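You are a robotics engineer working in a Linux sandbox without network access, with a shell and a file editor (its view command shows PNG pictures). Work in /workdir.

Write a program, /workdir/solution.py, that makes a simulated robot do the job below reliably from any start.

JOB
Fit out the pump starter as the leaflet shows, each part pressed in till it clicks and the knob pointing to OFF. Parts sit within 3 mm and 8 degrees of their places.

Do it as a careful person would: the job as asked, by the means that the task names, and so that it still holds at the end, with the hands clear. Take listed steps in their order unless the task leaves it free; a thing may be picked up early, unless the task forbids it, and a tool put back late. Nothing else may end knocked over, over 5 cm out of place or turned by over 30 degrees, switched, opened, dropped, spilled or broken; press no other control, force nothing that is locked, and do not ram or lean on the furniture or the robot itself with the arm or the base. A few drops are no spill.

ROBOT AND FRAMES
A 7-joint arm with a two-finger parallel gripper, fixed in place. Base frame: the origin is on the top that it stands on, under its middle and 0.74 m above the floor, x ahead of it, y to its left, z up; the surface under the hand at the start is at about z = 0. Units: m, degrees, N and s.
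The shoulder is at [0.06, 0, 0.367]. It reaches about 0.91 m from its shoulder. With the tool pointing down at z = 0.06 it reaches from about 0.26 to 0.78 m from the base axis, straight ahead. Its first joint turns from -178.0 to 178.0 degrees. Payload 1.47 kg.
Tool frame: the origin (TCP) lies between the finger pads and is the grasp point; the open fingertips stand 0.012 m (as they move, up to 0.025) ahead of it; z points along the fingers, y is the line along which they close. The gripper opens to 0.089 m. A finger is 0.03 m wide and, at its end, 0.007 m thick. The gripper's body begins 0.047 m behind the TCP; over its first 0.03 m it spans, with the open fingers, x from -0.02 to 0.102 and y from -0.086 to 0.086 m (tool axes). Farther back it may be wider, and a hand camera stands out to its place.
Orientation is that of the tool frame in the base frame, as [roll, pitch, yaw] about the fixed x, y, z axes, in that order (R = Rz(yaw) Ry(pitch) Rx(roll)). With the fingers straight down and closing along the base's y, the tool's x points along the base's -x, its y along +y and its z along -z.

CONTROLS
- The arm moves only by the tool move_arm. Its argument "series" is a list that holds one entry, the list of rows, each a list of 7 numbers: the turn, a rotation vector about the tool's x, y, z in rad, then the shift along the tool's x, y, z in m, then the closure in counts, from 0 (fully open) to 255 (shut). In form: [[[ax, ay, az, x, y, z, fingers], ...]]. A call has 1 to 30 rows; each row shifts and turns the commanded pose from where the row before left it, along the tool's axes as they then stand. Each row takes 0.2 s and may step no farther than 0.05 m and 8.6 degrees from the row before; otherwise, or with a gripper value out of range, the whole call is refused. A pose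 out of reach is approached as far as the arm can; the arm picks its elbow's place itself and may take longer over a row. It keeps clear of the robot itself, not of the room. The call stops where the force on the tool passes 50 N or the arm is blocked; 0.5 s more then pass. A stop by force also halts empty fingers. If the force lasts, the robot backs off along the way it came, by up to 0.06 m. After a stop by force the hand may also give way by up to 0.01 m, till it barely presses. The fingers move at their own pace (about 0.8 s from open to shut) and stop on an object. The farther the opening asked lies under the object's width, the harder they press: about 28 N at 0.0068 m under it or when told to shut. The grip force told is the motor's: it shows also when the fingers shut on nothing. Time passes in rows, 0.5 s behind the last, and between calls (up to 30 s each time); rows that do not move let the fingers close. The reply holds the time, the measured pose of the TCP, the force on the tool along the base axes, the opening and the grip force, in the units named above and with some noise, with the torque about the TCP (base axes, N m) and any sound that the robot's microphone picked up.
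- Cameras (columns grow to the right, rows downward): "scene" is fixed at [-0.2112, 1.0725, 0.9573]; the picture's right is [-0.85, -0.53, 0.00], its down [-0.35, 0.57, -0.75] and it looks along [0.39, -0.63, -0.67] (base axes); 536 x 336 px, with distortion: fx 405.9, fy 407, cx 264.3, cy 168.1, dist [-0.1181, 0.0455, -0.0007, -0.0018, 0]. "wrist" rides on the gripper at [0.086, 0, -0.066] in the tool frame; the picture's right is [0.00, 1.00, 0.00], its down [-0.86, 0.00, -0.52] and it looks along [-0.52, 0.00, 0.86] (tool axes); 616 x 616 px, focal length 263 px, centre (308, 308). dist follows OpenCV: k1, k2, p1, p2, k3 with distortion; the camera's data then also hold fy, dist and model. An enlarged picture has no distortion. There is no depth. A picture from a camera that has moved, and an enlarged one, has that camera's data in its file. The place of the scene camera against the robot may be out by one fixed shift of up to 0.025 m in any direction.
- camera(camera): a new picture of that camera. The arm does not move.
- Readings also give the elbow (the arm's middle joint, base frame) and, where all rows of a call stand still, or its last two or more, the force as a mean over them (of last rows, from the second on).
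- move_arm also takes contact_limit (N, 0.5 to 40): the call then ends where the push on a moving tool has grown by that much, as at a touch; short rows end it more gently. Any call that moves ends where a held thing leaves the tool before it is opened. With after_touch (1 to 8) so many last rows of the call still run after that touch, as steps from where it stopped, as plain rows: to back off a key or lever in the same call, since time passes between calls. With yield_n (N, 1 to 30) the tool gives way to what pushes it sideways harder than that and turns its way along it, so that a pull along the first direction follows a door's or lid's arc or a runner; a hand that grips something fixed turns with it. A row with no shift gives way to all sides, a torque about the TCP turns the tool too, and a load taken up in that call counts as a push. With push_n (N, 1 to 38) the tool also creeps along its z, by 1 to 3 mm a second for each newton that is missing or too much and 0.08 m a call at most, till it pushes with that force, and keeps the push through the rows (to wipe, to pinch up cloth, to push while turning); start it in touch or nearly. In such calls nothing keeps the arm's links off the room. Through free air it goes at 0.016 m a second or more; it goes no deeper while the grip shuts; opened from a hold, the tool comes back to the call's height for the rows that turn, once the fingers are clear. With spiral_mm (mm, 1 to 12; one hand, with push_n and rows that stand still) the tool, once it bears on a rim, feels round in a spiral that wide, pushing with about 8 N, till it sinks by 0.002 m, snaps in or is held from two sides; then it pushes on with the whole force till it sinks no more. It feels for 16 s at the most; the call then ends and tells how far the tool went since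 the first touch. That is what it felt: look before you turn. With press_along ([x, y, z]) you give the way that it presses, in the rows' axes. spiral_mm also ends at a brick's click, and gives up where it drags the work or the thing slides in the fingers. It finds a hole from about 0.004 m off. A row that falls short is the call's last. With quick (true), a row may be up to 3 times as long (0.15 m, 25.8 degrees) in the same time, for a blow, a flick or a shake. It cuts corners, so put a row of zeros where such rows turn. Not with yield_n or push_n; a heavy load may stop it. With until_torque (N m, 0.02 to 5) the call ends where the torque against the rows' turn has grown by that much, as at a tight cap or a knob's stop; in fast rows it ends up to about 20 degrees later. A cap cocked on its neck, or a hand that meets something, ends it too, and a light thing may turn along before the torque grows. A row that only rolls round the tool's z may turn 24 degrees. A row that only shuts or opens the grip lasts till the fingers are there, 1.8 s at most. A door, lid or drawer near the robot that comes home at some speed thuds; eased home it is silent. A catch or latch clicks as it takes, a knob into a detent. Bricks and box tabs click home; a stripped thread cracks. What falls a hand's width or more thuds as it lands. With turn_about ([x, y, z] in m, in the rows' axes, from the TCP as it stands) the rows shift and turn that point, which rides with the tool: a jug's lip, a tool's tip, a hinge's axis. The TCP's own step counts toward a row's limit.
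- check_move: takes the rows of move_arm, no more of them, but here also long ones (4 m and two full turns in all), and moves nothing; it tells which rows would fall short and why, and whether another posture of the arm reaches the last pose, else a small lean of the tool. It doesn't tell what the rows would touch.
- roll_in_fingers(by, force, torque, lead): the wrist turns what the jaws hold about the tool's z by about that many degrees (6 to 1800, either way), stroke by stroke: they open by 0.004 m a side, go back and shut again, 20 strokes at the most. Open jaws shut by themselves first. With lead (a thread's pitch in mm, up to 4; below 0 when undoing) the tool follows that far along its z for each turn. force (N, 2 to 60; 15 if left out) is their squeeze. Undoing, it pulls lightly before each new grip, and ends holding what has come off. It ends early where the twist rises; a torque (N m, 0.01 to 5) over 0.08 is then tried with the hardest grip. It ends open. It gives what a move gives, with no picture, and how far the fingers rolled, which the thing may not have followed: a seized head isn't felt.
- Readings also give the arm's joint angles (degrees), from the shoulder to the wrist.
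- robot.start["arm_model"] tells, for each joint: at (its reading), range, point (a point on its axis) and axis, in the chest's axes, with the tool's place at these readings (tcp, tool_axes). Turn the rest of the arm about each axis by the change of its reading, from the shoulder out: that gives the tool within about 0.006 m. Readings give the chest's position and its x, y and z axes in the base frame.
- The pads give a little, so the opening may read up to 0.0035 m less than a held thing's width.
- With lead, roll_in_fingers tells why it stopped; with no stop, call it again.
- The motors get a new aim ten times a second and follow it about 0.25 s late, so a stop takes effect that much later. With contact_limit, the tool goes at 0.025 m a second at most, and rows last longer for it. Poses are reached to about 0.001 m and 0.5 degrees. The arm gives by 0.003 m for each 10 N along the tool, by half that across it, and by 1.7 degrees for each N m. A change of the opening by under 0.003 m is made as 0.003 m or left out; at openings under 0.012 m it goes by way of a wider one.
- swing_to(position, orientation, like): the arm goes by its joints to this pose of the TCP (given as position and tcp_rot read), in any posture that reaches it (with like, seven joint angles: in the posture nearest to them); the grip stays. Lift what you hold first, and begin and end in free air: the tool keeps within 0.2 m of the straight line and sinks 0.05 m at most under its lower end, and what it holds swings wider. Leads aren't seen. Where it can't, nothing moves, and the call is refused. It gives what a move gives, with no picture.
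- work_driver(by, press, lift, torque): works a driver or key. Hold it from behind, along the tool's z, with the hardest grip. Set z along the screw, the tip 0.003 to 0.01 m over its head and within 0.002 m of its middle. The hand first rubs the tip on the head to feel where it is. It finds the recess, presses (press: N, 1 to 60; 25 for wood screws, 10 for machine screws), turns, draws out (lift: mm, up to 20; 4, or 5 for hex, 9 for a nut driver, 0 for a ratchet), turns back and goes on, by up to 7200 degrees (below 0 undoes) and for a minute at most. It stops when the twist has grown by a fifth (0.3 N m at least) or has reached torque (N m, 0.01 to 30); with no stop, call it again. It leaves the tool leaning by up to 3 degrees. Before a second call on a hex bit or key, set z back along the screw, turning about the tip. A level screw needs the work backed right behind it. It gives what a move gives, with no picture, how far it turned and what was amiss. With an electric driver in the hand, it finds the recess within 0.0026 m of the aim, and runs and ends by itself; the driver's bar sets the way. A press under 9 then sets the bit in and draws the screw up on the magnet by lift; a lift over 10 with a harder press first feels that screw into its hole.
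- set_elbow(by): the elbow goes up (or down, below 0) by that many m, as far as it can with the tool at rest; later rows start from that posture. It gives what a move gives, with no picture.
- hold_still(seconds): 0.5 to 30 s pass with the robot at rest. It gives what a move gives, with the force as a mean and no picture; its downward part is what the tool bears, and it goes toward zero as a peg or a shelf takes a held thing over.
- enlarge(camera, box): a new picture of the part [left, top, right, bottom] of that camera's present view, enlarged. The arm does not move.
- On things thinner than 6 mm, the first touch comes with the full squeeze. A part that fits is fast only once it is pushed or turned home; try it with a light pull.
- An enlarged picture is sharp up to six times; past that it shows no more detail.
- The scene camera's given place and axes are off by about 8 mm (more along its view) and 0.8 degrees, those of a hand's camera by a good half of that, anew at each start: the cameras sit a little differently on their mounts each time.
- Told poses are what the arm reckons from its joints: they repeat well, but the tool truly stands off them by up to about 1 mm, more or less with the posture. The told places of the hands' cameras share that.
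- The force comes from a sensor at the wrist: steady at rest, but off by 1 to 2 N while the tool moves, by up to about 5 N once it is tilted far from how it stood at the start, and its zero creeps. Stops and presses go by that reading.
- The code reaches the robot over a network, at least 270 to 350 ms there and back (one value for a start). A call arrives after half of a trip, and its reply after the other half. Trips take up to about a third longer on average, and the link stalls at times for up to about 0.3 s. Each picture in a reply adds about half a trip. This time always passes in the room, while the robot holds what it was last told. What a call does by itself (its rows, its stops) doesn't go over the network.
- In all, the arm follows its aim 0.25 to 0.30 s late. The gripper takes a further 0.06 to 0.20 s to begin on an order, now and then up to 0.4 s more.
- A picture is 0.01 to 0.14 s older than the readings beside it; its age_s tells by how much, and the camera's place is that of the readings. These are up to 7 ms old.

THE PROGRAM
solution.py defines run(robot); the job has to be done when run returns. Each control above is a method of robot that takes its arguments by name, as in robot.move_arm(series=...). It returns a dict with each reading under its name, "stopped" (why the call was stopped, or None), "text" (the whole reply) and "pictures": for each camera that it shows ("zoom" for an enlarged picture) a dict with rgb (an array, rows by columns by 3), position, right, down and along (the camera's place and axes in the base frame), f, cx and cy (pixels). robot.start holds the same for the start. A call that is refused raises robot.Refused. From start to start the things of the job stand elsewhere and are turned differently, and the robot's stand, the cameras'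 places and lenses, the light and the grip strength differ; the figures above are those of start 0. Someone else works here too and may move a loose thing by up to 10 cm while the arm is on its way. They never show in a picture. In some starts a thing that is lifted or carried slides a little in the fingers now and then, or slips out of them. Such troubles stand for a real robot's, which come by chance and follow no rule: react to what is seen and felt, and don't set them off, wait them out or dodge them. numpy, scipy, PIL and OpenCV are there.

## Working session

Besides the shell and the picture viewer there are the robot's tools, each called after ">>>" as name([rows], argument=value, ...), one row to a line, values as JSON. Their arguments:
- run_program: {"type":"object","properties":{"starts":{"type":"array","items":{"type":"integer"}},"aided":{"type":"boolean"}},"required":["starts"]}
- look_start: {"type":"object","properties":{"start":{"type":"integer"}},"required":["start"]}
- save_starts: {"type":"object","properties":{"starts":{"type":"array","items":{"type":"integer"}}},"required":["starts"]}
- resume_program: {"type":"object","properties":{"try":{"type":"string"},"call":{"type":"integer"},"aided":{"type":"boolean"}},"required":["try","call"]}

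Start 0 reads:
time: 0.0
position: [0.2585, 0.4589, 0.3273]
tcp_rot: [-180.0, 0.0, -180.0]
force: [0.0, 0.0, 0.0]
ft_torque: [0.0, 0.0, 0.0]
gripper_width: 0.0889
finger_force: 0.0
joint angles: [61.0, 5.8, 5.9, 110.0, -0.7, 64.2, -112.9]
elbow: [0.0952, 0.074, 0.653]
chest position: [-0.0, 0.0001, 0.3669]
chest axes: [[1.0, -0.0002, 0.0], [0.0002, 1.0, 0.0], [0.0, 0.0, 1.0]]
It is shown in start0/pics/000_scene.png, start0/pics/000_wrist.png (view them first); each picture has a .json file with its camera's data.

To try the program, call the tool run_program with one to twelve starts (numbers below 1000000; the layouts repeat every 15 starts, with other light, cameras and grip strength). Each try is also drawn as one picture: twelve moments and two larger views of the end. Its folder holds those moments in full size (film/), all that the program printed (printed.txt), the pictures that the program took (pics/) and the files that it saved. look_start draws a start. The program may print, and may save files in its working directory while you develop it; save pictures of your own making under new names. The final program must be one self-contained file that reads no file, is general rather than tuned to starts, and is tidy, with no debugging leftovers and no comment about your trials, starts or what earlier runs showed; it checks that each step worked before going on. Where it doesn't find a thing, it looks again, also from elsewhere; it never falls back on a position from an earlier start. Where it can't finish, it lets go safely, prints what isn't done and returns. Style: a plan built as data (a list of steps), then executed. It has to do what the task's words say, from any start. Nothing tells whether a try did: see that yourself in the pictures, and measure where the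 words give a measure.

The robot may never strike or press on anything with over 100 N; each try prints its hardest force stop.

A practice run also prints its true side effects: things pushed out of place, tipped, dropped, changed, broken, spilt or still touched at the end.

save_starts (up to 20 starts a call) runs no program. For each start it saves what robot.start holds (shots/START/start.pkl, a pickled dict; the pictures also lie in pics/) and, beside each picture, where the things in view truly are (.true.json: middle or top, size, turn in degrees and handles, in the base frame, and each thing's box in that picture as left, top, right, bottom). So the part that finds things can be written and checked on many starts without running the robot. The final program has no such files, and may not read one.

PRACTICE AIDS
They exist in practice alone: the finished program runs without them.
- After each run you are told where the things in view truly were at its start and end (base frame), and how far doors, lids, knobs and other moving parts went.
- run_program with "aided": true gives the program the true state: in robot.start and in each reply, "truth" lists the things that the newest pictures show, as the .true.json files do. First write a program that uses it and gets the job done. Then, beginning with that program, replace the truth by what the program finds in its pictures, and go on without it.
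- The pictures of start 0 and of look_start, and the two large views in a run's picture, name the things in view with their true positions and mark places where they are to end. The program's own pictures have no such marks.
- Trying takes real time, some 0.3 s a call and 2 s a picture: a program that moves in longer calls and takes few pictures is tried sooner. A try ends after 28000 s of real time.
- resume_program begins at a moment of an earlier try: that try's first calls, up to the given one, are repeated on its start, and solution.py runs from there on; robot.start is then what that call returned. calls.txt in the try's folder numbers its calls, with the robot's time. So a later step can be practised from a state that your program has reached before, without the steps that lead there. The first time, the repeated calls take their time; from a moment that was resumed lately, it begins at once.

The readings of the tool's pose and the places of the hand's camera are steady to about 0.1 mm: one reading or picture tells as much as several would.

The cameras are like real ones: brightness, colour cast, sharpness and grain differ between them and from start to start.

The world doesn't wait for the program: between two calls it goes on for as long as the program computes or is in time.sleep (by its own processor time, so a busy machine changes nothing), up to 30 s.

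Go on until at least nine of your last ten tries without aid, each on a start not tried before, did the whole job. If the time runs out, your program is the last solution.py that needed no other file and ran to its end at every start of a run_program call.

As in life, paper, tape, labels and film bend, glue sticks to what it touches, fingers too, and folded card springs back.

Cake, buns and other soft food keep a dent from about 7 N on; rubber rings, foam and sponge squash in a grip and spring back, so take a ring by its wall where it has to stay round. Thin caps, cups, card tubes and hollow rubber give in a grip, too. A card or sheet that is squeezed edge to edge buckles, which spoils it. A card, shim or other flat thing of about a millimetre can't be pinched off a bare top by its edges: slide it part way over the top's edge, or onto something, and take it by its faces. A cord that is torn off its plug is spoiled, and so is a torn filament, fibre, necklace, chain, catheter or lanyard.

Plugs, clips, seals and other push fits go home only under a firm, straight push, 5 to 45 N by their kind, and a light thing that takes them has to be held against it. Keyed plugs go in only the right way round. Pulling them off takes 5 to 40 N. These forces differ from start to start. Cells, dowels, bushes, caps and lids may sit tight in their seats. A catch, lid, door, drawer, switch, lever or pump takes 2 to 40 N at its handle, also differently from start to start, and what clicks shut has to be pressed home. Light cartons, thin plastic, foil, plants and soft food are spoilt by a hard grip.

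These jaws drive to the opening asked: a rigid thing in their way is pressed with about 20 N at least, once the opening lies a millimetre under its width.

```bash
cd /workdir; ls -laR . | head -50; cat start0/pics/*.json
```

```text
.:
total 16
drwxr-xr-x  4 agent agent 4096 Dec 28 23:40 .
drwxr-xr-x 22 root  root  4096 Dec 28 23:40 ..
drwxr-xr-x  2 agent agent 4096 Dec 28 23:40 pics
drwxr-xr-x  3 agent agent 4096 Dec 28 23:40 start0

./pics:
total 8
drwxr-xr-x 2 agent agent 4096 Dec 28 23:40 .
drwxr-xr-x 4 agent agent 4096 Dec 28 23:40 ..

./start0:
total 12
drwxr-xr-x 3 agent agent 4096 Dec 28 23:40 .
drwxr-xr-x 4 agent agent 4096 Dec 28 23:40 ..
drwxr-xr-x 2 agent agent 4096 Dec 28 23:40 pics

./start0/pics:
total 868
drwxr-xr-x 2 agent agent   4096 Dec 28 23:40 .
drwxr-xr-x 3 agent agent   4096 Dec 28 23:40 ..
-rw-r--r-- 1 agent agent    279 Jan  1  1970 000_scene.json
-rw-r--r-- 1 agent agent 282496 Jan  1  1970 000_scene.png
-rw-r--r-- 1 agent agent    195 Jan  1  1970 000_wrist.json
-rw-r--r-- 1 agent agent 589347 Jan  1  1970 000_wrist.png
{"position": [-0.2112, 1.0725, 0.9573], "right": [-0.8511, -0.525, 0.0], "down": [-0.3499, 0.5672, -0.7455], "along": [0.3914, -0.6345, -0.6665], "f": 405.9, "cx": 264.3, "cy": 168.1, "fy": 407.0, "dist": [-0.1181, 0.0455, -0.0007, -0.0018, 0], "model": "radial", "age_s": 0.039}{"position": [0.1736, 0.458, 0.3931], "right": [0.0001, 1.0, -0.0003], "down": [0.8556, 0.0001, 0.5175], "along": [0.5175, -0.0004, -0.8556], "f": 263.1, "cx": 308.0, "cy": 308.0, "age_s": 0.035}
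```

View /workdir/start0/pics/000_scene.png

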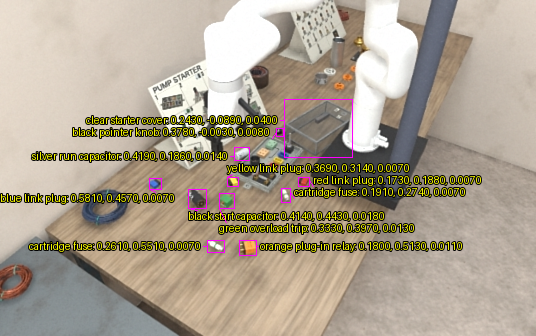

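View /workdir/start0/pics/000_wrist.png

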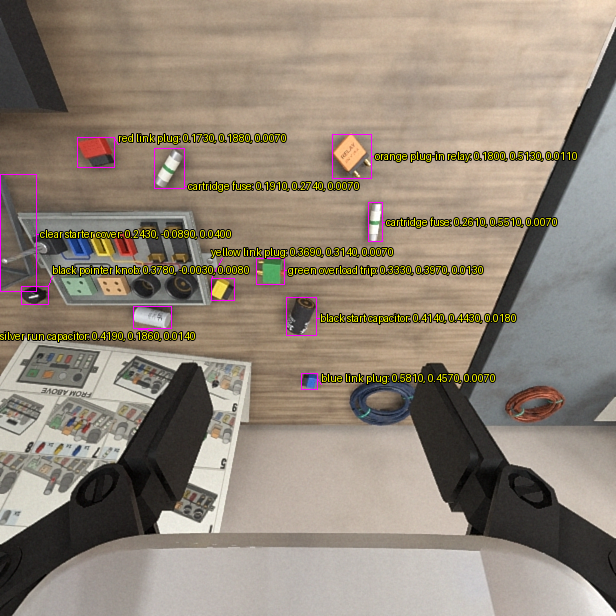

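>>> save_starts(starts=[0,1,2,3,4,5,6,7,8,9,10,11,12,13,14])

```text
shots/0: start.pkl, pics/000_scene.true.json, pics/000_wrist.true.json
shots/1: start.pkl, pics/000_scene.true.json, pics/000_wrist.true.json
shots/2: start.pkl, pics/000_scene.true.json, pics/000_wrist.true.json
shots/3: start.pkl, pics/000_scene.true.json, pics/000_wrist.true.json
shots/4: start.pkl, pics/000_scene.true.json, pics/000_wrist.true.json
shots/5: start.pkl, pics/000_scene.true.json, pics/000_wrist.true.json
shots/6: start.pkl, pics/000_scene.true.json, pics/000_wrist.true.json
shots/7: start.pkl, pics/000_scene.true.json, pics/000_wrist.true.json
shots/8: start.pkl, pics/000_scene.true.json, pics/000_wrist.true.json
shots/9: start.pkl, pics/000_scene.true.json, pics/000_wrist.true.json
shots/10: start.pkl, pics/000_scene.true.json, pics/000_wrist.true.json
shots/11: start.pkl, pics/000_scene.true.json, pics/000_wrist.true.json
shots/12: start.pkl, pics/000_scene.true.json, pics/000_wrist.true.json
shots/13: start.pkl, pics/000_scene.true.json, pics/000_wrist.true.json
shots/14: start.pkl, pics/000_scene.true.json, pics/000_wrist.true.json
```

```bash
cd /workdir; ls -R shots | head -30; cat shots/0/pics/*.true.json; nproc; free -g; python3 -c "import cv2,scipy,numpy;print(cv2.__version__,scipy.__version__,numpy.__version__)"; pip list 2>/dev/null
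```

```text
shots:
0
1
10
11
12
13
14
2
3
4
5
6
7
8
9

shots/0:
pics
start.pkl

shots/0/pics:
000_scene.json
000_scene.png
000_scene.true.json
000_wrist.json
000_wrist.png
000_wrist.true.json

shots/1:
{"time_s": 0.0, "things": [{"name": "black start capacitor", "centre": [0.414, 0.443, 0.018], "size": [0.036, 0.036, 0.056], "yaw": -111.0, "tilt": 90, "foot_top_z": [0.0, 0.036], "box": [188, 189, 206, 208]}, {"name": "silver run capacitor", "centre": [0.419, 0.186, 0.014], "size": [0.028, 0.028, 0.05], "yaw": 164.0, "tilt": 90, "foot_top_z": [0.0, 0.028], "box": [234, 147, 249, 160]}, {"name": "orange plug-in relay", "centre": [0.18, 0.513, 0.011], "size": [0.03, 0.023, 0.044], "yaw": -44.0, "tilt": 91, "foot_top_z": [0.0, 0.023], "box": [239, 240, 256, 255]}, {"name": "green overload trip", "centre": [0.333, 0.397, 0.013], "size": [0.032, 0.026, 0.042], "yaw": 174.0, "tilt": 90, "foot_top_z": [0.0, 0.026], "box": [219, 193, 234, 208]}, {"name": "cartridge fuse", "centre": [0.191, 0.274, 0.007], "size": [0.014, 0.051, 0.014], "yaw": 46.0, "tilt": 0, "foot_top_z": [0.0, 0.014], "box": [281, 188, 290, 202]}, {"name": "cartridge fuse", "centre": [0.261, 0.551, 0.007], "size": [0.014, 0.051, 0.014], "yaw": 90.0, "tilt": 0, "foot_top_z": [0.0, 0.014], "box": [207, 240, 224, 252]}, {"name": "red link plug", "centre": [0.173, 0.188, 0.007], "size": [0.014, 0.03, 0.028], "yaw": 10.0, "tilt": 90, "foot_top_z": [0.0, 0.014], "box": [298, 177, 309, 186]}, {"name": "yellow link plug", "centre": [0.369, 0.314, 0.007], "size": [0.014, 0.03, 0.028], "yaw": 57.0, "tilt": 90, "foot_top_z": [0.0, 0.014], "box": [227, 177, 238, 186]}, {"name": "blue link plug", "centre": [0.581, 0.457, 0.007], "size": [0.014, 0.03, 0.028], "yaw": -101.0, "tilt": 90, "foot_top_z": [0.0, 0.014], "box": [149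, 178, 161, 189]}, {"name": "clear starter cover", "centre": [0.243, -0.089, 0.04], "size": [0.24, 0.15, 0.08], "yaw": -104.0, "tilt": 0, "foot_top_z": [0.0, 0.08], "box": [284, 99, 352, 157]}, {"name": "black pointer knob", "centre": [0.378, -0.003, 0.008], "size": [0.026, 0.031, 0.016], "yaw": 13.0, "tilt": 0, "foot_top_z": [0.0, 0.016], "box": [276, 128, 283, 136]}]}{"time_s": 0.0, "things": [{"name": "black start capacitor", "centre": [0.414, 0.443, 0.018], "size": [0.036, 0.036, 0.056], "yaw": -111.0, "tilt": 90, "foot_top_z": [0.0, 0.036], "box": [286, 297, 316, 335]}, {"name": "silver run capacitor", "centre": [0.419, 0.186, 0.014], "size": [0.028, 0.028, 0.05], "yaw": 164.0, "tilt": 90, "foot_top_z": [0.0, 0.028], "box": [133, 306, 171, 328]}, {"name": "orange plug-in relay", "centre": [0.18, 0.513, 0.011], "size": [0.03, 0.023, 0.044], "yaw": -44.0, "tilt": 91, "foot_top_z": [0.0, 0.023], "box": [332, 134, 371, 178]}, {"name": "green overload trip", "centre": [0.333, 0.397, 0.013], "size": [0.032, 0.026, 0.042], "yaw": 174.0, "tilt": 90, "foot_top_z": [0.0, 0.026], "box": [256, 258, 284, 284]}, {"name": "cartridge fuse", "centre": [0.191, 0.274, 0.007], "size": [0.014, 0.051, 0.014], "yaw": 46.0, "tilt": 0, "foot_top_z": [0.0, 0.014], "box": [154, 148, 184, 188]}, {"name": "cartridge fuse", "centre": [0.261, 0.551, 0.007], "size": [0.014, 0.051, 0.014], "yaw": 90.0, "tilt": 0, "foot_top_z": [0.0, 0.014], "box": [368, 202, 382, 241]}, {"name": "red link plug", "centre": [0.173, 0.188, 0.007], "size": [0.014, 0.03, 0.028], "yaw": 10.0, "tilt": 90, "foot_top_z": [0.0, 0.014], "box": [77, 137, 114, 167]}, {"name": "yellow link plug", "centre": [0.369, 0.314, 0.007], "size": [0.014, 0.03, 0.028], "yaw": 57.0, "tilt": 90, "foot_top_z": [0.0, 0.014], "box": [211, 278,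 234, 300]}, {"name": "blue link plug", "centre": [0.581, 0.457, 0.007], "size": [0.014, 0.03, 0.028], "yaw": -101.0, "tilt": 90, "foot_top_z": [0.0, 0.014], "box": [301, 373, 317, 389]}, {"name": "clear starter cover", "centre": [0.243, -0.089, 0.04], "size": [0.24, 0.15, 0.08], "yaw": -104.0, "tilt": 0, "foot_top_z": [0.0, 0.08], "box": [0, 174, 36, 291]}, {"name": "black pointer knob", "centre": [0.378, -0.003, 0.008], "size": [0.026, 0.031, 0.016], "yaw": 13.0, "tilt": 0, "foot_top_z": [0.0, 0.016], "box": [21, 286, 48, 304]}]}2
               total        used        free      shared  buff/cache   available
Mem:               3           0           3           0           0           3
Swap:              0           0           0
4.12.0 1.16.1 2.3.5
```

View /tmp/s.png

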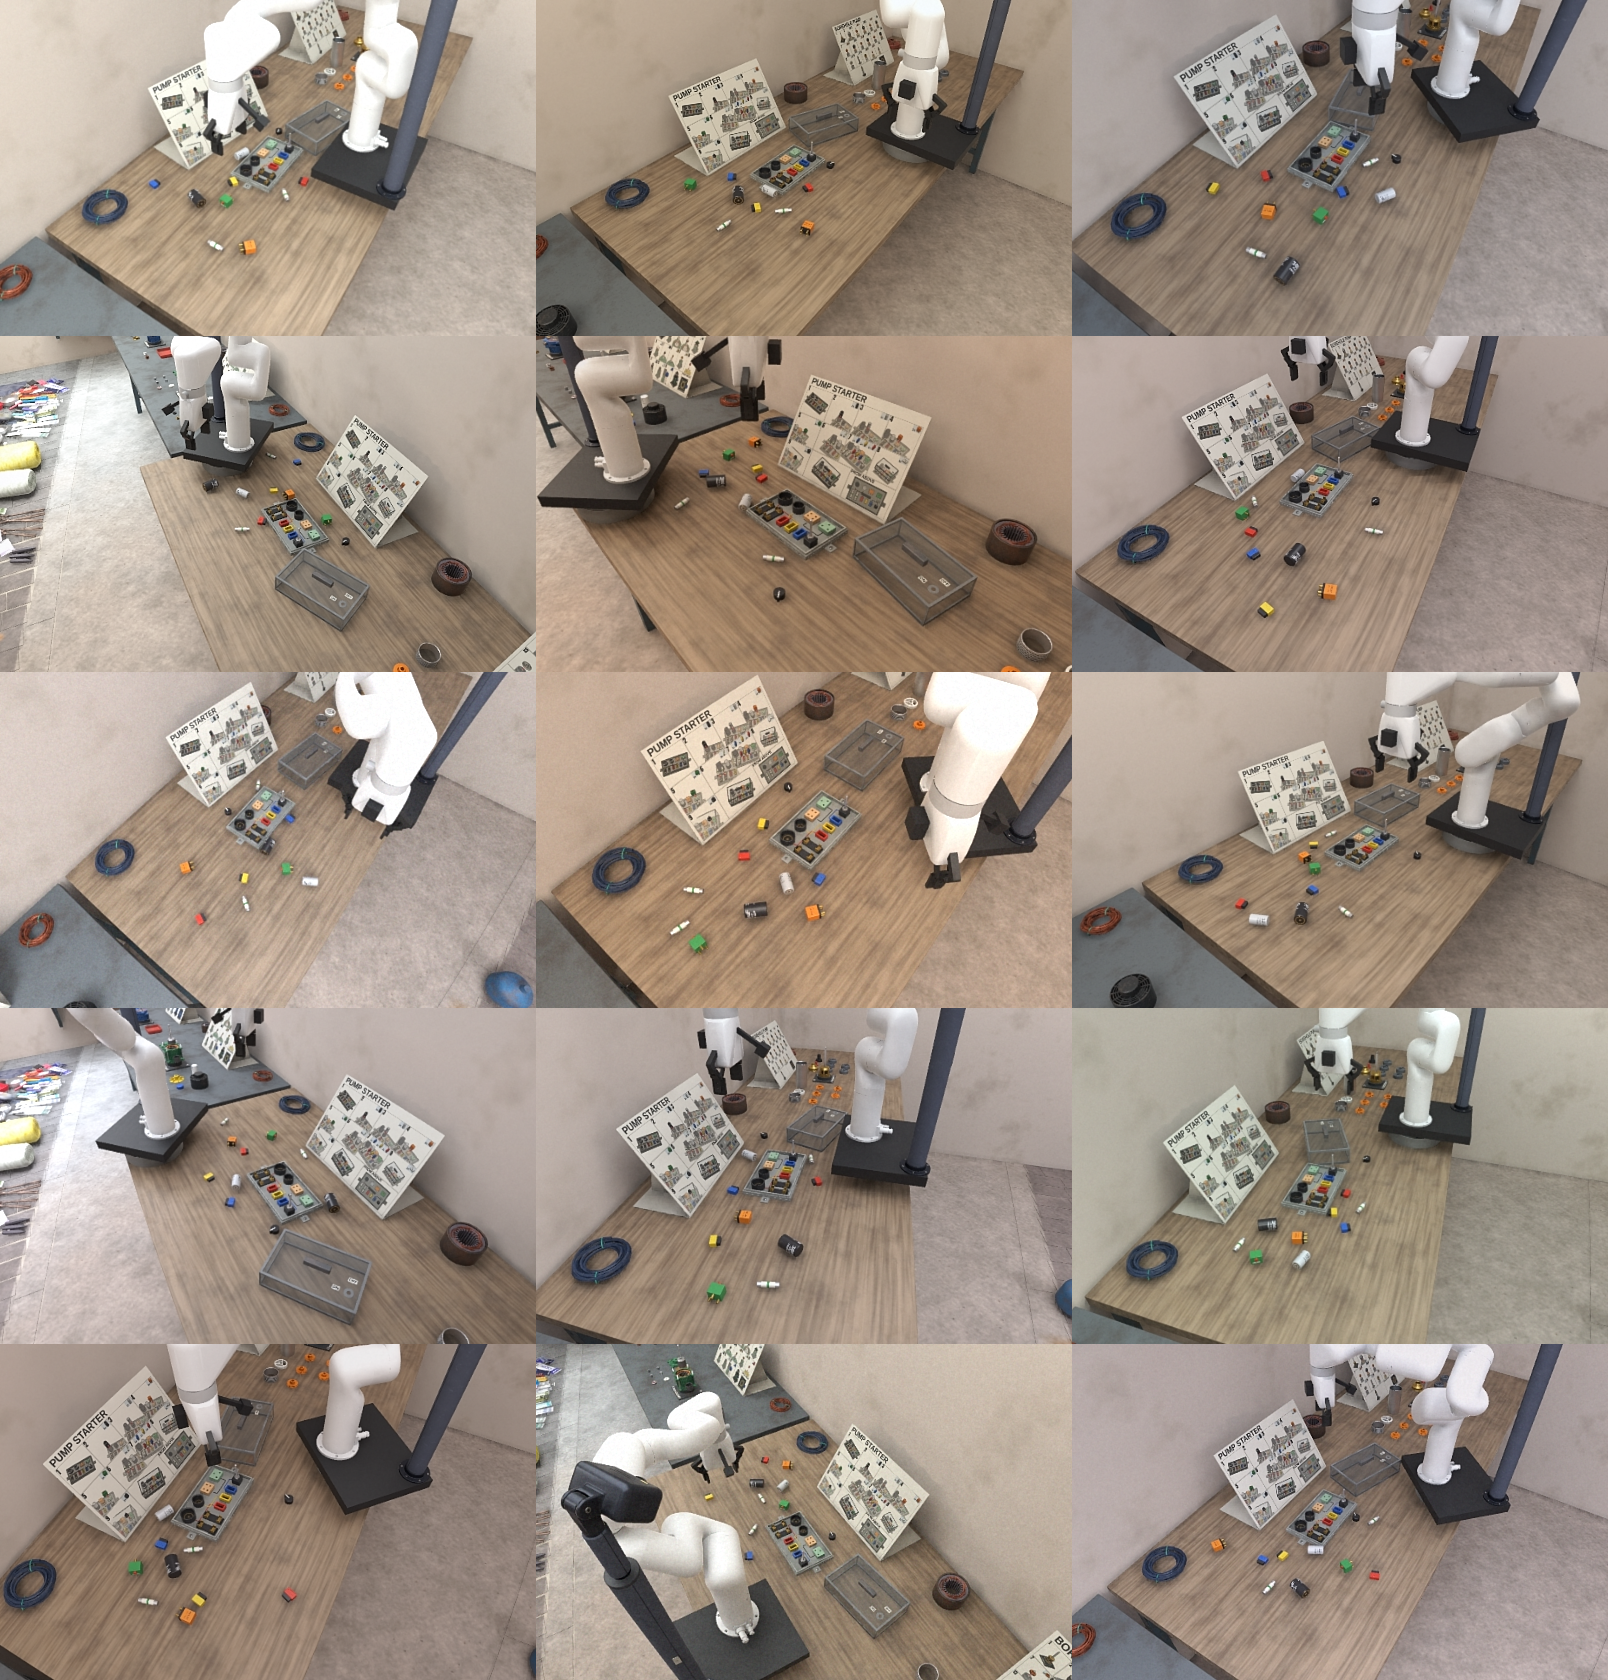

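View /tmp/w0.png

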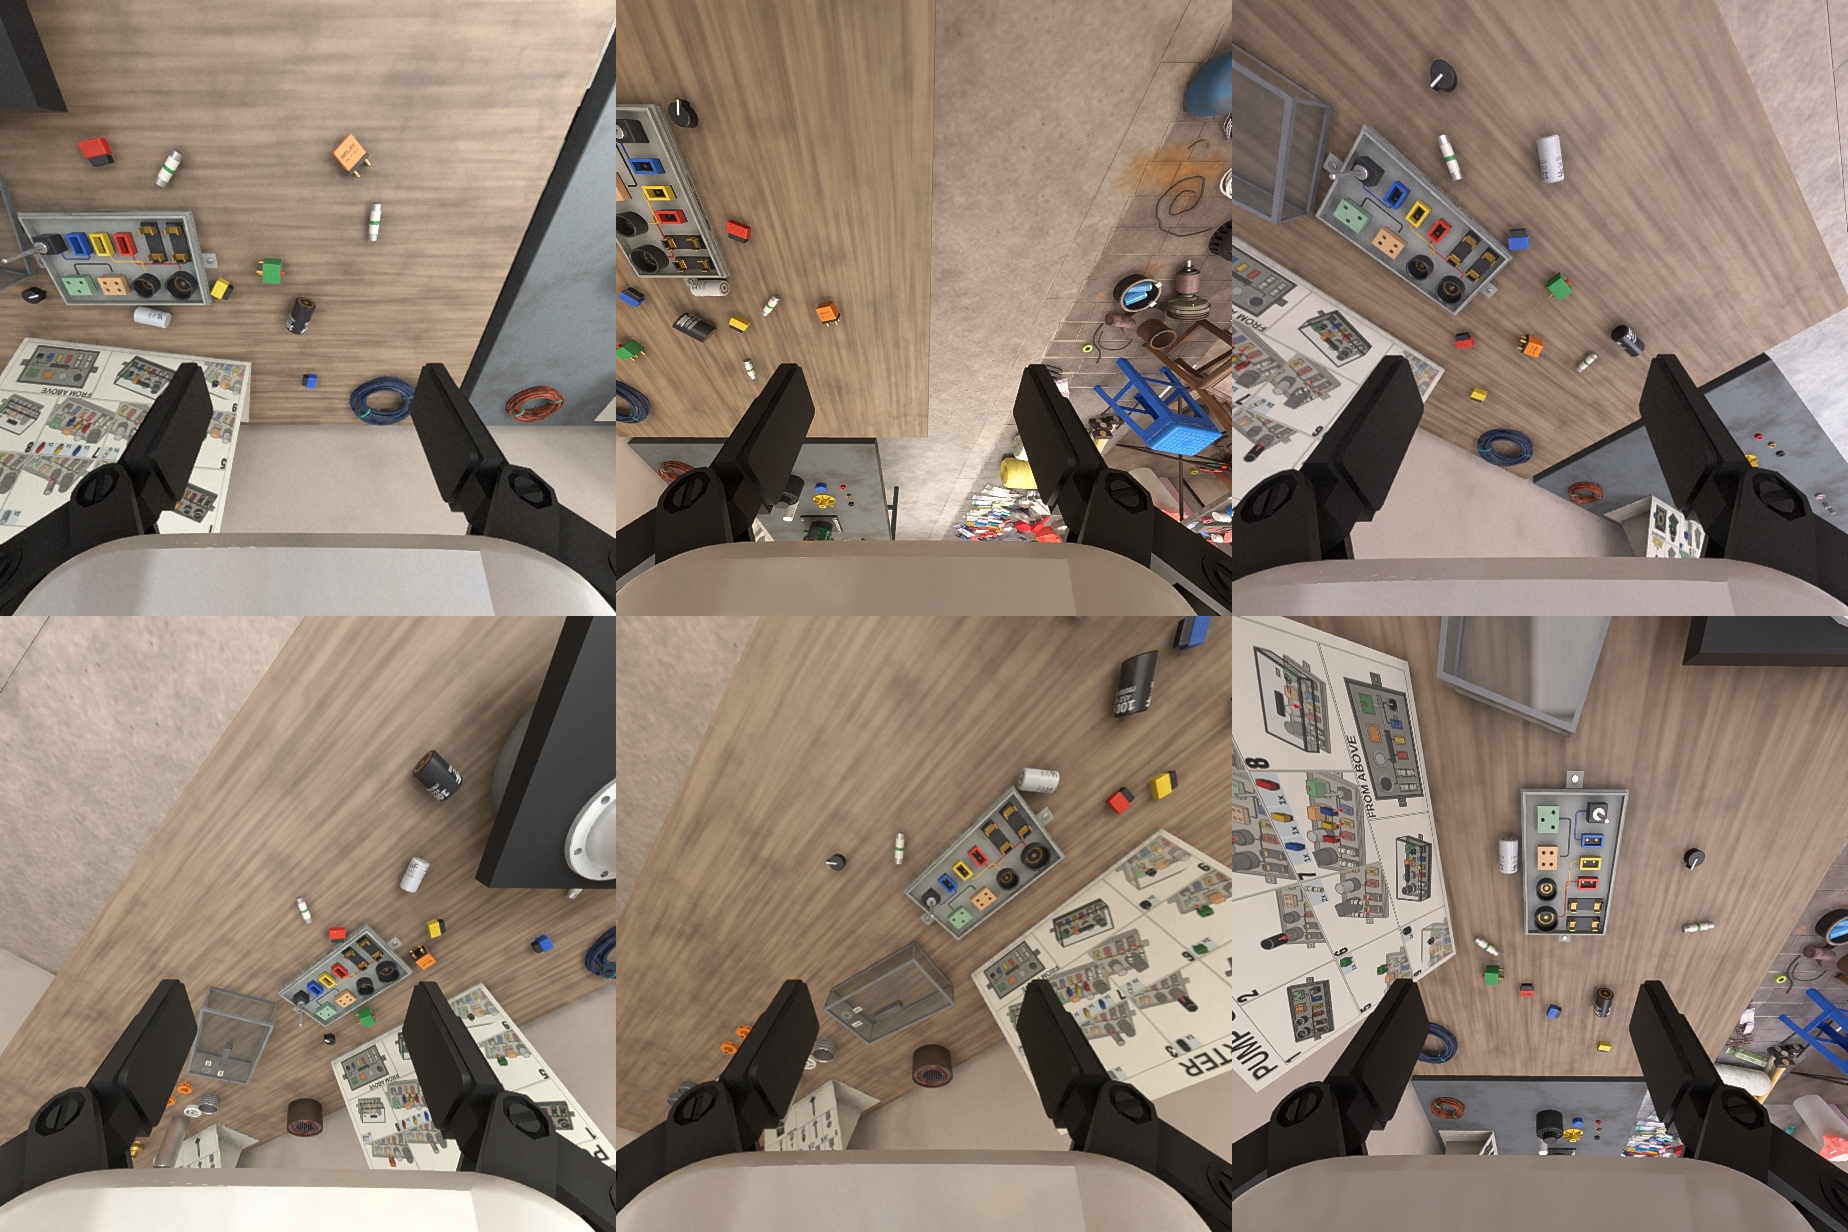

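```bash
cd /workdir; python3 -c "
import pickle,json,numpy as np
for i in range(15):
    s=pickle.load(open(f'shots/{i}/start.pkl','rb'))
    print(i,s['position'],s['tcp_rot'],s['joint angles'],s['chest position'],s['gripper_width'],s['arm_model']['point'][0], s['pictures']['wrist']['f'])
    d={}
    for c in ('scene','wrist'):
        for t in json.load(open(f'shots/{i}/pics/000_{c}.true.json'))['things']:
            d[(t['name'],tuple(t['centre']))]=t
    for t in d.values(): print('   ',{k:v for k,v in t.items() if k not in('box',)}.values().__repr__()[12:])
"
cat > solution.py <<'E'
def run(robot):
    r=robot.enlarge(camera='scene',box=[660-536,55,800-536,180])
    print(r['text'])
    r=robot.enlarge(camera='scene',box=[130,60,200,120])
    r=robot.enlarge(camera='scene',box=[190,60,260,120])
    r=robot.enlarge(camera='scene',box=[130,115,200,180])
    r=robot.enlarge(camera='scene',box=[190,115,260,180])
    print({k:v for k,v in r['pictures']['zoom'].items() if k!='rgb'})
E
```

```text
0 [0.2585, 0.4589, 0.3273] [-180.0, 0.0, -180.0] [61.0, 5.8, 5.9, 110.0, -0.7, 64.2, -112.9] [-0.0, 0.0001, 0.3669] 0.0889 [0.06, 0.0, 0.0] 263.1
    ['black start capacitor', [0.414, 0.443, 0.018], [0.036, 0.036, 0.056], -111.0, 90, [0.0, 0.036]])
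    ['silver run capacitor', [0.419, 0.186, 0.014], [0.028, 0.028, 0.05], 164.0, 90, [0.0, 0.028]])
    ['orange plug-in relay', [0.18, 0.513, 0.011], [0.03, 0.023, 0.044], -44.0, 91, [0.0, 0.023]])
    ['green overload trip', [0.333, 0.397, 0.013], [0.032, 0.026, 0.042], 174.0, 90, [0.0, 0.026]])
    ['cartridge fuse', [0.191, 0.274, 0.007], [0.014, 0.051, 0.014], 46.0, 0, [0.0, 0.014]])
    ['cartridge fuse', [0.261, 0.551, 0.007], [0.014, 0.051, 0.014], 90.0, 0, [0.0, 0.014]])
    ['red link plug', [0.173, 0.188, 0.007], [0.014, 0.03, 0.028], 10.0, 90, [0.0, 0.014]])
    ['yellow link plug', [0.369, 0.314, 0.007], [0.014, 0.03, 0.028], 57.0, 90, [0.0, 0.014]])
    ['blue link plug', [0.581, 0.457, 0.007], [0.014, 0.03, 0.028], -101.0, 90, [0.0, 0.014]])
    ['clear starter cover', [0.243, -0.089, 0.04], [0.24, 0.15, 0.08], -104.0, 0, [0.0, 0.08]])
    ['black pointer knob', [0.378, -0.003, 0.008], [0.026, 0.031, 0.016], 13.0, 0, [0.0, 0.016]])
1 [0.4324, 0.1426, 0.3651] [-180.0, 0.0, -180.0] [77.9, -24.3, -49.2, 125.5, -19.1, 72.0, -142.5] [-0.0001, 0.0001, 0.3669] 0.0889 [0.06, 0.0, 0.0] 263.1
    ['black start capacitor', [0.644, -0.294, 0.018], [0.036, 0.036, 0.056], -42.0, 90, [0.0, 0.036]])
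    ['silver run capacitor', [0.56, -0.233, 0.014], [0.028, 0.028, 0.05], 1.0, 90, [-0.002, 0.03]])
    ['orange plug-in relay', [0.617, -0.033, 0.011], [0.03, 0.023, 0.044], -76.0, 91, [0.0, 0.023]])
    ['green overload trip', [0.707, -0.462, 0.013], [0.032, 0.026, 0.042], -69.0, 90, [0.0, 0.026]])
    ['cartridge fuse', [0.599, -0.14, 0.007], [0.014, 0.051, 0.014], 47.0, 0, [0.0, 0.014]])
    ['cartridge fuse', [0.763, -0.236, 0.007], [0.014, 0.051, 0.014], 88.0, 0, [0.0, 0.014]])
    ['red link plug', [0.463, -0.151, 0.007], [0.014, 0.03, 0.028], -24.0, 90, [0.0, 0.014]])
    ['yellow link plug', [0.643, -0.216, 0.007], [0.014, 0.03, 0.028], -38.0, 90, [0.0, 0.014]])
    ['blue link plug', [0.582, -0.39, 0.007], [0.014, 0.03, 0.028], 131.0, 90, [0.0, 0.014]])
    ['clear starter cover', [0.126, -0.333, 0.04], [0.24, 0.15, 0.08], 160.0, 0, [0.0, 0.08]])
    ['black pointer knob', [0.309, -0.166, 0.008], [0.026, 0.031, 0.016], 66.0, 0, [0.0, 0.016]])
2 [0.454, 0.2825, 0.3387] [180.0, 0.1, -179.9] [28.7, 2.4, 7.1, 112.2, -0.4, 65.3, -144.2] [0.0, 0.0, 0.367] 0.0888 [0.06, 0.0, 0.0] 263.1
    ['black start capacitor', [0.679, 0.447, 0.018], [0.036, 0.036, 0.056], 29.0, 90, [0.0, 0.036]])
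    ['silver run capacitor', [0.389, 0.3, 0.014], [0.028, 0.028, 0.05], 100.0, 90, [0.0, 0.028]])
    ['orange plug-in relay', [0.694, 0.266, 0.011], [0.03, 0.023, 0.044], 156.0, 91, [0.0, 0.023]])
    ['green overload trip', [0.571, 0.316, 0.013], [0.032, 0.026, 0.042], -140.0, 90, [0.0, 0.026]])
    ['cartridge fuse', [0.387, 0.17, 0.007], [0.014, 0.051, 0.014], -75.0, 0, [0.0, 0.014]])
    ['cartridge fuse', [0.741, 0.379, 0.007], [0.014, 0.051, 0.014], 54.0, 0, [0.0, 0.014]])
    ['red link plug', [0.685, 0.142, 0.007], [0.014, 0.03, 0.028], -170.0, 90, [0.0, 0.014]])
    ['yellow link plug', [0.838, 0.15, 0.007], [0.014, 0.03, 0.028], -29.0, 90, [0.0, 0.014]])
    ['blue link plug', [0.492, 0.253, 0.007], [0.014, 0.03, 0.028], -176.0, 90, [0.0, 0.014]])
    ['clear starter cover', [0.329, -0.105, 0.04], [0.24, 0.15, 0.08], -123.0, 0, [0.0, 0.08]])
    ['black pointer knob', [0.307, 0.175, 0.008], [0.026, 0.031, 0.016], -145.0, 0, [0.0, 0.016]])
3 [0.0899, -0.3676, 0.3564] [-180.0, 0.1, -179.9] [-91.1, -20.6, 5.1, 132.6, 2.0, 68.0, 92.8] [0.0, -0.0001, 0.3669] 0.0889 [0.06, 0.0, 0.0] 263.1
    ['black start capacitor', [0.014, -0.194, 0.018], [0.036, 0.036, 0.056], 55.0, 90, [0.0, 0.036]])
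    ['silver run capacitor', [0.154, -0.193, 0.014], [0.028, 0.028, 0.05], -104.0, 90, [0.0, 0.028]])
    ['orange plug-in relay', [0.32, -0.141, 0.011], [0.03, 0.023, 0.044], 136.0, 91, [0.0, 0.023]])
    ['green overload trip', [0.495, -0.229, 0.013], [0.032, 0.026, 0.042], -148.0, 90, [0.0, 0.026]])
    ['cartridge fuse', [0.223, -0.371, 0.007], [0.014, 0.051, 0.014], -69.0, 0, [0.0, 0.014]])
    ['cartridge fuse', [0.168, 0.091, 0.007], [0.014, 0.051, 0.014], 74.0, 0, [0.0, 0.014]])
    ['red link plug', [0.276, -0.309, 0.007], [0.014, 0.03, 0.028], 6.0, 90, [0.0, 0.014]])
    ['yellow link plug', [0.257, -0.128, 0.007], [0.014, 0.03, 0.028], 114.0, 90, [0.0, 0.014]])
    ['blue link plug', [0.293, 0.083, 0.007], [0.014, 0.03, 0.028], -48.0, 90, [0.0, 0.014]])
    ['clear starter cover', [0.553, -0.542, 0.04], [0.24, 0.15, 0.08], -19.0, 0, [0.0, 0.08]])
    ['black pointer knob', [0.582, -0.308, 0.008], [0.026, 0.031, 0.016], 148.0, 0, [0.0, 0.016]])
4 [0.4569, -0.1809, 0.382] [179.9, 0.0, -179.7] [-73.2, -11.7, 44.8, 116.5, 8.7, 72.1, 148.0] [0.0, -0.0, 0.367] 0.0889 [0.06, 0.0, 0.0] 263.1
    ['black start capacitor', [0.283, 0.085, 0.018], [0.036, 0.036, 0.056], 101.0, 90, [0.0, 0.036]])
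    ['silver run capacitor', [0.386, -0.011, 0.014], [0.028, 0.028, 0.05], 174.0, 90, [0.0, 0.028]])
    ['orange plug-in relay', [0.366, 0.34, 0.011], [0.03, 0.023, 0.044], -128.0, 91, [0.0, 0.023]])
    ['green overload trip', [0.287, 0.248, 0.013], [0.032, 0.026, 0.042], 56.0, 90, [0.0, 0.026]])
    ['cartridge fuse', [0.486, -0.218, 0.007], [0.014, 0.051, 0.014], -96.0, 0, [0.0, 0.014]])
    ['cartridge fuse', [0.204, -0.018, 0.007], [0.014, 0.051, 0.014], -28.0, 0, [0.0, 0.014]])
    ['red link plug', [0.413, 0.124, 0.007], [0.014, 0.03, 0.028], 143.0, 90, [0.0, 0.014]])
    ['yellow link plug', [0.391, 0.181, 0.007], [0.014, 0.03, 0.028], 124.0, 90, [0.0, 0.014]])
    ['blue link plug', [0.23, 0.138, 0.007], [0.014, 0.03, 0.028], -81.0, 90, [0.0, 0.014]])
    ['clear starter cover', [0.806, -0.252, 0.04], [0.24, 0.15, 0.08], -55.0, 0, [0.0, 0.08]])
    ['black pointer knob', [0.509, -0.328, 0.008], [0.026, 0.031, 0.016], 175.0, 0, [0.0, 0.016]])
5 [0.3108, -0.2713, 0.3526] [-180.0, 0.0, -179.9] [-52.3, -20.4, 4.5, 133.0, 1.7, 67.3, 131.1] [-0.0001, 0.0, 0.3669] 0.089 [0.06, 0.0, 0.0] 263.1
    ['black start capacitor', [0.661, -0.128, 0.018], [0.036, 0.036, 0.056], 93.0, 90, [0.0, 0.036]])
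    ['silver run capacitor', [0.343, -0.317, 0.014], [0.028, 0.028, 0.05], 88.0, 90, [0.0, 0.028]])
    ['orange plug-in relay', [0.723, 0.001, 0.011], [0.03, 0.023, 0.044], -162.0, 91, [0.0, 0.023]])
    ['green overload trip', [0.59, -0.361, 0.013], [0.032, 0.026, 0.042], -4.0, 90, [0.0, 0.026]])
    ['cartridge fuse', [0.475, 0.022, 0.007], [0.014, 0.051, 0.014], -169.0, 0, [0.0, 0.014]])
    ['cartridge fuse', [0.522, -0.369, 0.007], [0.014, 0.051, 0.014], -43.0, 0, [0.0, 0.014]])
    ['red link plug', [0.635, -0.293, 0.007], [0.014, 0.03, 0.028], -180.0, 90, [0.0, 0.014]])
    ['yellow link plug', [0.833, -0.103, 0.007], [0.014, 0.03, 0.028], -14.0, 90, [0.0, 0.014]])
    ['blue link plug', [0.704, -0.233, 0.007], [0.014, 0.03, 0.028], 72.0, 90, [0.0, 0.014]])
    ['clear starter cover', [0.055, -0.266, 0.04], [0.24, 0.15, 0.08], 162.0, 0, [0.0, 0.08]])
    ['black pointer knob', [0.348, -0.024, 0.008], [0.026, 0.031, 0.016], -100.0, 0, [0.0, 0.016]])
    ['pump starter leaflet', [0.329, -0.523, 0.133], [0.42, 0.193, 0.265], 179.0, 0, [0.0, 0.265]])
6 [0.416, 0.0804, 0.3357] [180.0, 0.0, -180.0] [86.3, -46.6, -58.2, 133.1, -39.0, 79.0, -132.9] [-0.0002, -0.0002, 0.3671] 0.0889 [0.06, 0.0, 0.0] 263.1
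    ['black start capacitor', [0.468, -0.172, 0.018], [0.036, 0.036, 0.056], 103.0, 90, [0.0, 0.036]])
    ['silver run capacitor', [0.491, 0.017, 0.014], [0.028, 0.028, 0.05], -149.0, 90, [0.0, 0.028]])
    ['orange plug-in relay', [0.691, -0.35, 0.011], [0.03, 0.023, 0.044], 57.0, 91, [0.0, 0.023]])
    ['green overload trip', [0.498, -0.071, 0.013], [0.032, 0.026, 0.042], 42.0, 90, [0.0, 0.026]])
    ['cartridge fuse', [0.675, -0.111, 0.007], [0.014, 0.051, 0.014], 146.0, 0, [0.0, 0.014]])
    ['cartridge fuse', [0.259, -0.369, 0.007], [0.014, 0.051, 0.014], 119.0, 0, [0.0, 0.014]])
    ['red link plug', [0.797, -0.196, 0.007], [0.014, 0.03, 0.028], 156.0, 90, [0.0, 0.014]])
    ['yellow link plug', [0.608, -0.172, 0.007], [0.014, 0.03, 0.028], -64.0, 90, [0.0, 0.014]])
    ['blue link plug', [0.315, -0.175, 0.007], [0.014, 0.03, 0.028], 170.0, 90, [0.0, 0.014]])
    ['clear starter cover', [0.034, -0.262, 0.04], [0.24, 0.15, 0.08], 171.0, 0, [0.0, 0.08]])
    ['black pointer knob', [0.429, -0.387, 0.008], [0.026, 0.031, 0.016], 162.0, 0, [0.0, 0.016]])
7 [0.2837, 0.3778, 0.3541] [-180.0, 0.0, 180.0] [53.4, -6.8, 5.7, 119.9, 0.7, 66.9, -121.2] [0.0001, -0.0001, 0.367] 0.0888 [0.06, 0.0, 0.0] 263.1
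    ['black start capacitor', [0.598, 0.279, 0.018], [0.036, 0.036, 0.056], -89.0, 90, [0.0, 0.036]])
    ['silver run capacitor', [0.517, 0.21, 0.014], [0.028, 0.028, 0.05], 10.0, 90, [0.0, 0.028]])
    ['orange plug-in relay', [0.453, 0.297, 0.011], [0.03, 0.023, 0.044], 99.0, 91, [0.0, 0.023]])
    ['green overload trip', [0.736, 0.354, 0.013], [0.032, 0.026, 0.042], 38.0, 90, [0.0, 0.026]])
    ['cartridge fuse', [0.756, 0.204, 0.007], [0.014, 0.051, 0.014], -102.0, 0, [0.0, 0.014]])
    ['cartridge fuse', [0.785, 0.305, 0.007], [0.014, 0.051, 0.014], 123.0, 0, [0.0, 0.014]])
    ['red link plug', [0.624, 0.108, 0.007], [0.014, 0.03, 0.028], -92.0, 90, [0.0, 0.014]])
    ['yellow link plug', [0.566, 0.007, 0.007], [0.014, 0.03, 0.028], 165.0, 90, [0.0, 0.014]])
    ['blue link plug', [0.433, 0.201, 0.007], [0.014, 0.03, 0.028], -36.0, 90, [0.0, 0.014]])
    ['clear starter cover', [0.227, -0.234, 0.04], [0.24, 0.15, 0.08], -135.0, 0, [0.0, 0.08]])
    ['black pointer knob', [0.484, -0.128, 0.008], [0.026, 0.031, 0.016], 13.0, 0, [0.0, 0.016]])
8 [0.4548, -0.0843, 0.3811] [179.8, -0.1, -179.9] [-96.9, -45.8, 62.5, 119.8, 39.6, 86.9, 133.4] [0.0001, 0.0001, 0.367] 0.0889 [0.06, 0.0, 0.0] 263.1
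    ['black start capacitor', [0.716, -0.19, 0.018], [0.036, 0.036, 0.056], -54.0, 90, [0.0, 0.036]])
    ['silver run capacitor', [0.807, -0.263, 0.014], [0.028, 0.028, 0.05], 32.0, 90, [0.0, 0.028]])
    ['orange plug-in relay', [0.506, -0.371, 0.011], [0.03, 0.023, 0.044], -10.0, 91, [0.0, 0.023]])
    ['green overload trip', [0.533, -0.304, 0.013], [0.032, 0.026, 0.042], -37.0, 90, [0.0, 0.026]])
    ['cartridge fuse', [0.329, -0.41, 0.007], [0.014, 0.051, 0.014], 81.0, 0, [0.0, 0.014]])
    ['cartridge fuse', [0.624, -0.106, 0.007], [0.014, 0.051, 0.014], -9.0, 0, [0.0, 0.014]])
    ['red link plug', [0.791, -0.356, 0.007], [0.014, 0.03, 0.028], 111.0, 90, [0.0, 0.014]])
    ['yellow link plug', [0.426, -0.407, 0.007], [0.014, 0.03, 0.028], 43.0, 90, [0.0, 0.014]])
    ['blue link plug', [0.614, -0.244, 0.007], [0.014, 0.03, 0.028], -5.0, 90, [0.0, 0.014]])
    ['clear starter cover', [0.03, -0.359, 0.04], [0.24, 0.15, 0.08], 175.0, 0, [0.0, 0.08]])
    ['black pointer knob', [0.247, -0.093, 0.008], [0.026, 0.031, 0.016], 133.0, 0, [0.0, 0.016]])
9 [0.3351, 0.1483, 0.373] [-179.8, 0.1, 180.0] [57.6, -36.0, -23.0, 138.6, -13.9, 75.6, -137.8] [-0.0, 0.0001, 0.3671] 0.0887 [0.06, 0.0, 0.0] 263.1
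    ['black start capacitor', [0.691, -0.096, 0.018], [0.036, 0.036, 0.056], -154.0, 90, [0.0, 0.036]])
    ['silver run capacitor', [0.373, -0.094, 0.014], [0.028, 0.028, 0.05], 18.0, 90, [0.0, 0.028]])
    ['orange plug-in relay', [0.277, 0.112, 0.011], [0.03, 0.023, 0.044], -170.0, 91, [0.0, 0.023]])
    ['green overload trip', [0.408, 0.2, 0.013], [0.032, 0.026, 0.042], 77.0, 90, [0.0, 0.026]])
    ['cartridge fuse', [0.555, 0.129, 0.007], [0.014, 0.051, 0.014], -146.0, 0, [0.0, 0.014]])
    ['cartridge fuse', [0.192, 0.244, 0.007], [0.014, 0.051, 0.014], 171.0, 0, [0.0, 0.014]])
    ['red link plug', [0.341, 0.078, 0.007], [0.014, 0.03, 0.028], 24.0, 90, [0.0, 0.014]])
    ['yellow link plug', [0.276, -0.093, 0.007], [0.014, 0.03, 0.028], -32.0, 90, [0.0, 0.014]])
    ['blue link plug', [0.384, -0.178, 0.007], [0.014, 0.03, 0.028], -171.0, 90, [0.0, 0.014]])
    ['clear starter cover', [0.69, -0.365, 0.04], [0.24, 0.15, 0.08], -10.0, 0, [0.0, 0.08]])
    ['black pointer knob', [0.547, -0.242, 0.008], [0.026, 0.031, 0.016], 140.0, 0, [0.0, 0.016]])
10 [0.3926, 0.2957, 0.3557] [-180.0, 0.0, 180.0] [36.1, -5.7, 5.3, 118.5, 0.6, 67.2, -138.8] [0.0001, 0.0001, 0.3669] 0.0888 [0.06, 0.0, 0.0] 263.1
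    ['black start capacitor', [0.198, 0.468, 0.018], [0.036, 0.036, 0.056], 65.0, 90, [0.0, 0.036]])
    ['silver run capacitor', [0.444, 0.097, 0.014], [0.028, 0.028, 0.05], 68.0, 90, [0.0, 0.028]])
    ['orange plug-in relay', [0.354, 0.393, 0.011], [0.03, 0.023, 0.044], -84.0, 91, [0.0, 0.023]])
    ['green overload trip', [0.324, 0.635, 0.013], [0.032, 0.026, 0.042], -1.0, 90, [0.0, 0.026]])
    ['cartridge fuse', [0.228, 0.06, 0.007], [0.014, 0.051, 0.014], -163.0, 0, [0.0, 0.014]])
    ['cartridge fuse', [0.221, 0.583, 0.007], [0.014, 0.051, 0.014], 101.0, 0, [0.0, 0.014]])
    ['red link plug', [0.186, 0.183, 0.007], [0.014, 0.03, 0.028], 27.0, 90, [0.0, 0.014]])
    ['yellow link plug', [0.393, 0.491, 0.007], [0.014, 0.03, 0.028], -163.0, 90, [0.0, 0.014]])
    ['blue link plug', [0.428, 0.283, 0.007], [0.014, 0.03, 0.028], -98.0, 90, [0.0, 0.014]])
    ['clear starter cover', [0.239, -0.14, 0.04], [0.24, 0.15, 0.08], -106.0, 0, [0.0, 0.08]])
    ['black pointer knob', [0.442, -0.061, 0.008], [0.026, 0.031, 0.016], -108.0, 0, [0.0, 0.016]])
    ['pump starter leaflet', [0.596, 0.214, 0.133], [0.42, 0.193, 0.265], -90.0, 0, [0.0, 0.265]])
11 [0.4439, -0.2146, 0.3631] [-179.9, 0.0, 179.9] [-42.4, -7.1, 12.7, 118.6, 1.6, 68.3, 149.7] [0.0001, 0.0001, 0.3671] 0.0888 [0.06, 0.0, 0.0] 263.1
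    ['black start capacitor', [0.698, -0.341, 0.018], [0.036, 0.036, 0.056], 27.0, 90, [0.0, 0.036]])
    ['silver run capacitor', [0.798, -0.196, 0.014], [0.028, 0.028, 0.05], -100.0, 90, [0.0, 0.028]])
    ['orange plug-in relay', [0.717, -0.232, 0.011], [0.03, 0.023, 0.044], 18.0, 91, [0.0, 0.023]])
    ['green overload trip', [0.822, -0.32, 0.013], [0.032, 0.026, 0.042], 120.0, 90, [0.0, 0.026]])
    ['cartridge fuse', [0.531, -0.098, 0.007], [0.014, 0.051, 0.014], -104.0, 0, [0.0, 0.014]])
    ['cartridge fuse', [0.792, -0.389, 0.007], [0.014, 0.051, 0.014], 87.0, 0, [0.0, 0.014]])
    ['red link plug', [0.473, -0.165, 0.007], [0.014, 0.03, 0.028], -93.0, 90, [0.0, 0.014]])
    ['yellow link plug', [0.578, -0.177, 0.007], [0.014, 0.03, 0.028], -71.0, 90, [0.0, 0.014]])
    ['blue link plug', [0.632, -0.119, 0.007], [0.014, 0.03, 0.028], 115.0, 90, [0.0, 0.014]])
    ['clear starter cover', [0.206, -0.322, 0.04], [0.24, 0.15, 0.08], -155.0, 0, [0.0, 0.08]])
    ['black pointer knob', [0.252, -0.147, 0.008], [0.026, 0.031, 0.016], -125.0, 0, [0.0, 0.016]])
12 [0.4473, 0.0648, 0.3002] [180.0, 0.0, -179.9] [85.2, -37.2, -66.2, 132.9, -36.4, 68.7, -140.9] [0.0001, -0.0, 0.367] 0.0888 [0.06, 0.0, 0.0] 263.1
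    ['black start capacitor', [0.614, 0.176, 0.018], [0.036, 0.036, 0.056], -1.0, 90, [0.0, 0.036]])
    ['silver run capacitor', [0.602, -0.003, 0.014], [0.028, 0.028, 0.05], 111.0, 90, [0.0, 0.028]])
    ['orange plug-in relay', [0.615, 0.316, 0.011], [0.03, 0.023, 0.044], -133.0, 91, [0.0, 0.023]])
    ['green overload trip', [0.71, 0.143, 0.013], [0.032, 0.026, 0.042], 167.0, 90, [0.0, 0.026]])
    ['cartridge fuse', [0.551, 0.14, 0.007], [0.014, 0.051, 0.014], -102.0, 0, [0.0, 0.014]])
    ['cartridge fuse', [0.697, 0.247, 0.007], [0.014, 0.051, 0.014], -119.0, 0, [0.0, 0.014]])
    ['red link plug', [0.354, 0.352, 0.007], [0.014, 0.03, 0.028], 23.0, 90, [0.0, 0.014]])
    ['yellow link plug', [0.571, 0.285, 0.007], [0.014, 0.03, 0.028], -146.0, 90, [0.0, 0.014]])
    ['blue link plug', [0.629, 0.091, 0.007], [0.014, 0.03, 0.028], -130.0, 90, [0.0, 0.014]])
    ['clear starter cover', [0.285, -0.229, 0.04], [0.24, 0.15, 0.08], -125.0, 0, [0.0, 0.08]])
    ['black pointer knob', [0.243, 0.073, 0.008], [0.026, 0.031, 0.016], -162.0, 0, [0.0, 0.016]])
    ['pump starter leaflet', [0.645, -0.166, 0.133], [0.42, 0.193, 0.265], -136.0, 0, [0.0, 0.265]])
13 [0.4422, -0.1376, 0.2981] [180.0, 0.0, -179.9] [-107.2, -50.4, 71.5, 129.0, 48.3, 77.8, 121.7] [0.0, 0.0001, 0.3671] 0.0887 [0.06, 0.0, 0.0] 263.1
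    ['black start capacitor', [0.604, -0.313, 0.018], [0.036, 0.036, 0.056], -32.0, 90, [0.0, 0.036]])
    ['silver run capacitor', [0.541, -0.399, 0.014], [0.028, 0.028, 0.05], -156.0, 90, [0.0, 0.028]])
    ['orange plug-in relay', [0.64, -0.476, 0.011], [0.03, 0.023, 0.044], 146.0, 91, [0.0, 0.023]])
    ['green overload trip', [0.449, -0.358, 0.013], [0.032, 0.026, 0.042], -144.0, 90, [0.0, 0.026]])
    ['cartridge fuse', [0.525, -0.297, 0.007], [0.014, 0.051, 0.014], -90.0, 0, [0.0, 0.014]])
    ['cartridge fuse', [0.401, -0.2, 0.007], [0.014, 0.051, 0.014], 33.0, 0, [0.0, 0.014]])
    ['red link plug', [0.722, -0.406, 0.007], [0.014, 0.03, 0.028], 50.0, 90, [0.0, 0.014]])
    ['yellow link plug', [0.642, -0.116, 0.007], [0.014, 0.03, 0.028], -1.0, 90, [0.0, 0.014]])
    ['blue link plug', [0.303, -0.136, 0.007], [0.014, 0.03, 0.028], 68.0, 90, [0.0, 0.014]])
    ['clear starter cover', [-0.037, -0.399, 0.04], [0.24, 0.15, 0.08], -171.0, 0, [0.0, 0.08]])
    ['black pointer knob', [0.232, -0.44, 0.008], [0.026, 0.031, 0.016], -98.0, 0, [0.0, 0.016]])
14 [0.451, -0.1055, 0.3364] [-180.0, 0.0, -179.9] [-102.1, -50.5, 66.8, 125.1, 45.6, 83.3, 127.0] [-0.0001, -0.0002, 0.367] 0.0889 [0.06, 0.0, 0.0] 263.1
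    ['black start capacitor', [0.622, 0.321, 0.018], [0.036, 0.036, 0.056], -152.0, 90, [0.0, 0.036]])
    ['silver run capacitor', [0.544, 0.182, 0.014], [0.028, 0.028, 0.05], 73.0, 90, [0.0, 0.028]])
    ['orange plug-in relay', [0.854, 0.085, 0.011], [0.03, 0.023, 0.044], 108.0, 91, [0.0, 0.023]])
    ['green overload trip', [0.461, 0.268, 0.013], [0.032, 0.026, 0.042], 110.0, 90, [0.0, 0.026]])
    ['cartridge fuse', [0.317, 0.093, 0.007], [0.014, 0.051, 0.014], 118.0, 0, [0.0, 0.014]])
    ['cartridge fuse', [0.713, 0.29, 0.007], [0.014, 0.051, 0.014], 132.0, 0, [0.0, 0.014]])
    ['red link plug', [0.383, 0.32, 0.007], [0.014, 0.03, 0.028], -114.0, 90, [0.0, 0.014]])
    ['yellow link plug', [0.654, 0.174, 0.007], [0.014, 0.03, 0.028], -49.0, 90, [0.0, 0.014]])
    ['blue link plug', [0.72, 0.181, 0.007], [0.014, 0.03, 0.028], 49.0, 90, [0.0, 0.014]])
    ['clear starter cover', [0.268, -0.166, 0.04], [0.24, 0.15, 0.08], -154.0, 0, [0.0, 0.08]])
    ['black pointer knob', [0.373, 0.062, 0.008], [0.026, 0.031, 0.016], -169.0, 0, [0.0, 0.016]])
    ['pump starter leaflet', [0.629, -0.171, 0.133], [0.42, 0.193, 0.265], -136.0, 0, [0.0, 0.265]])
```

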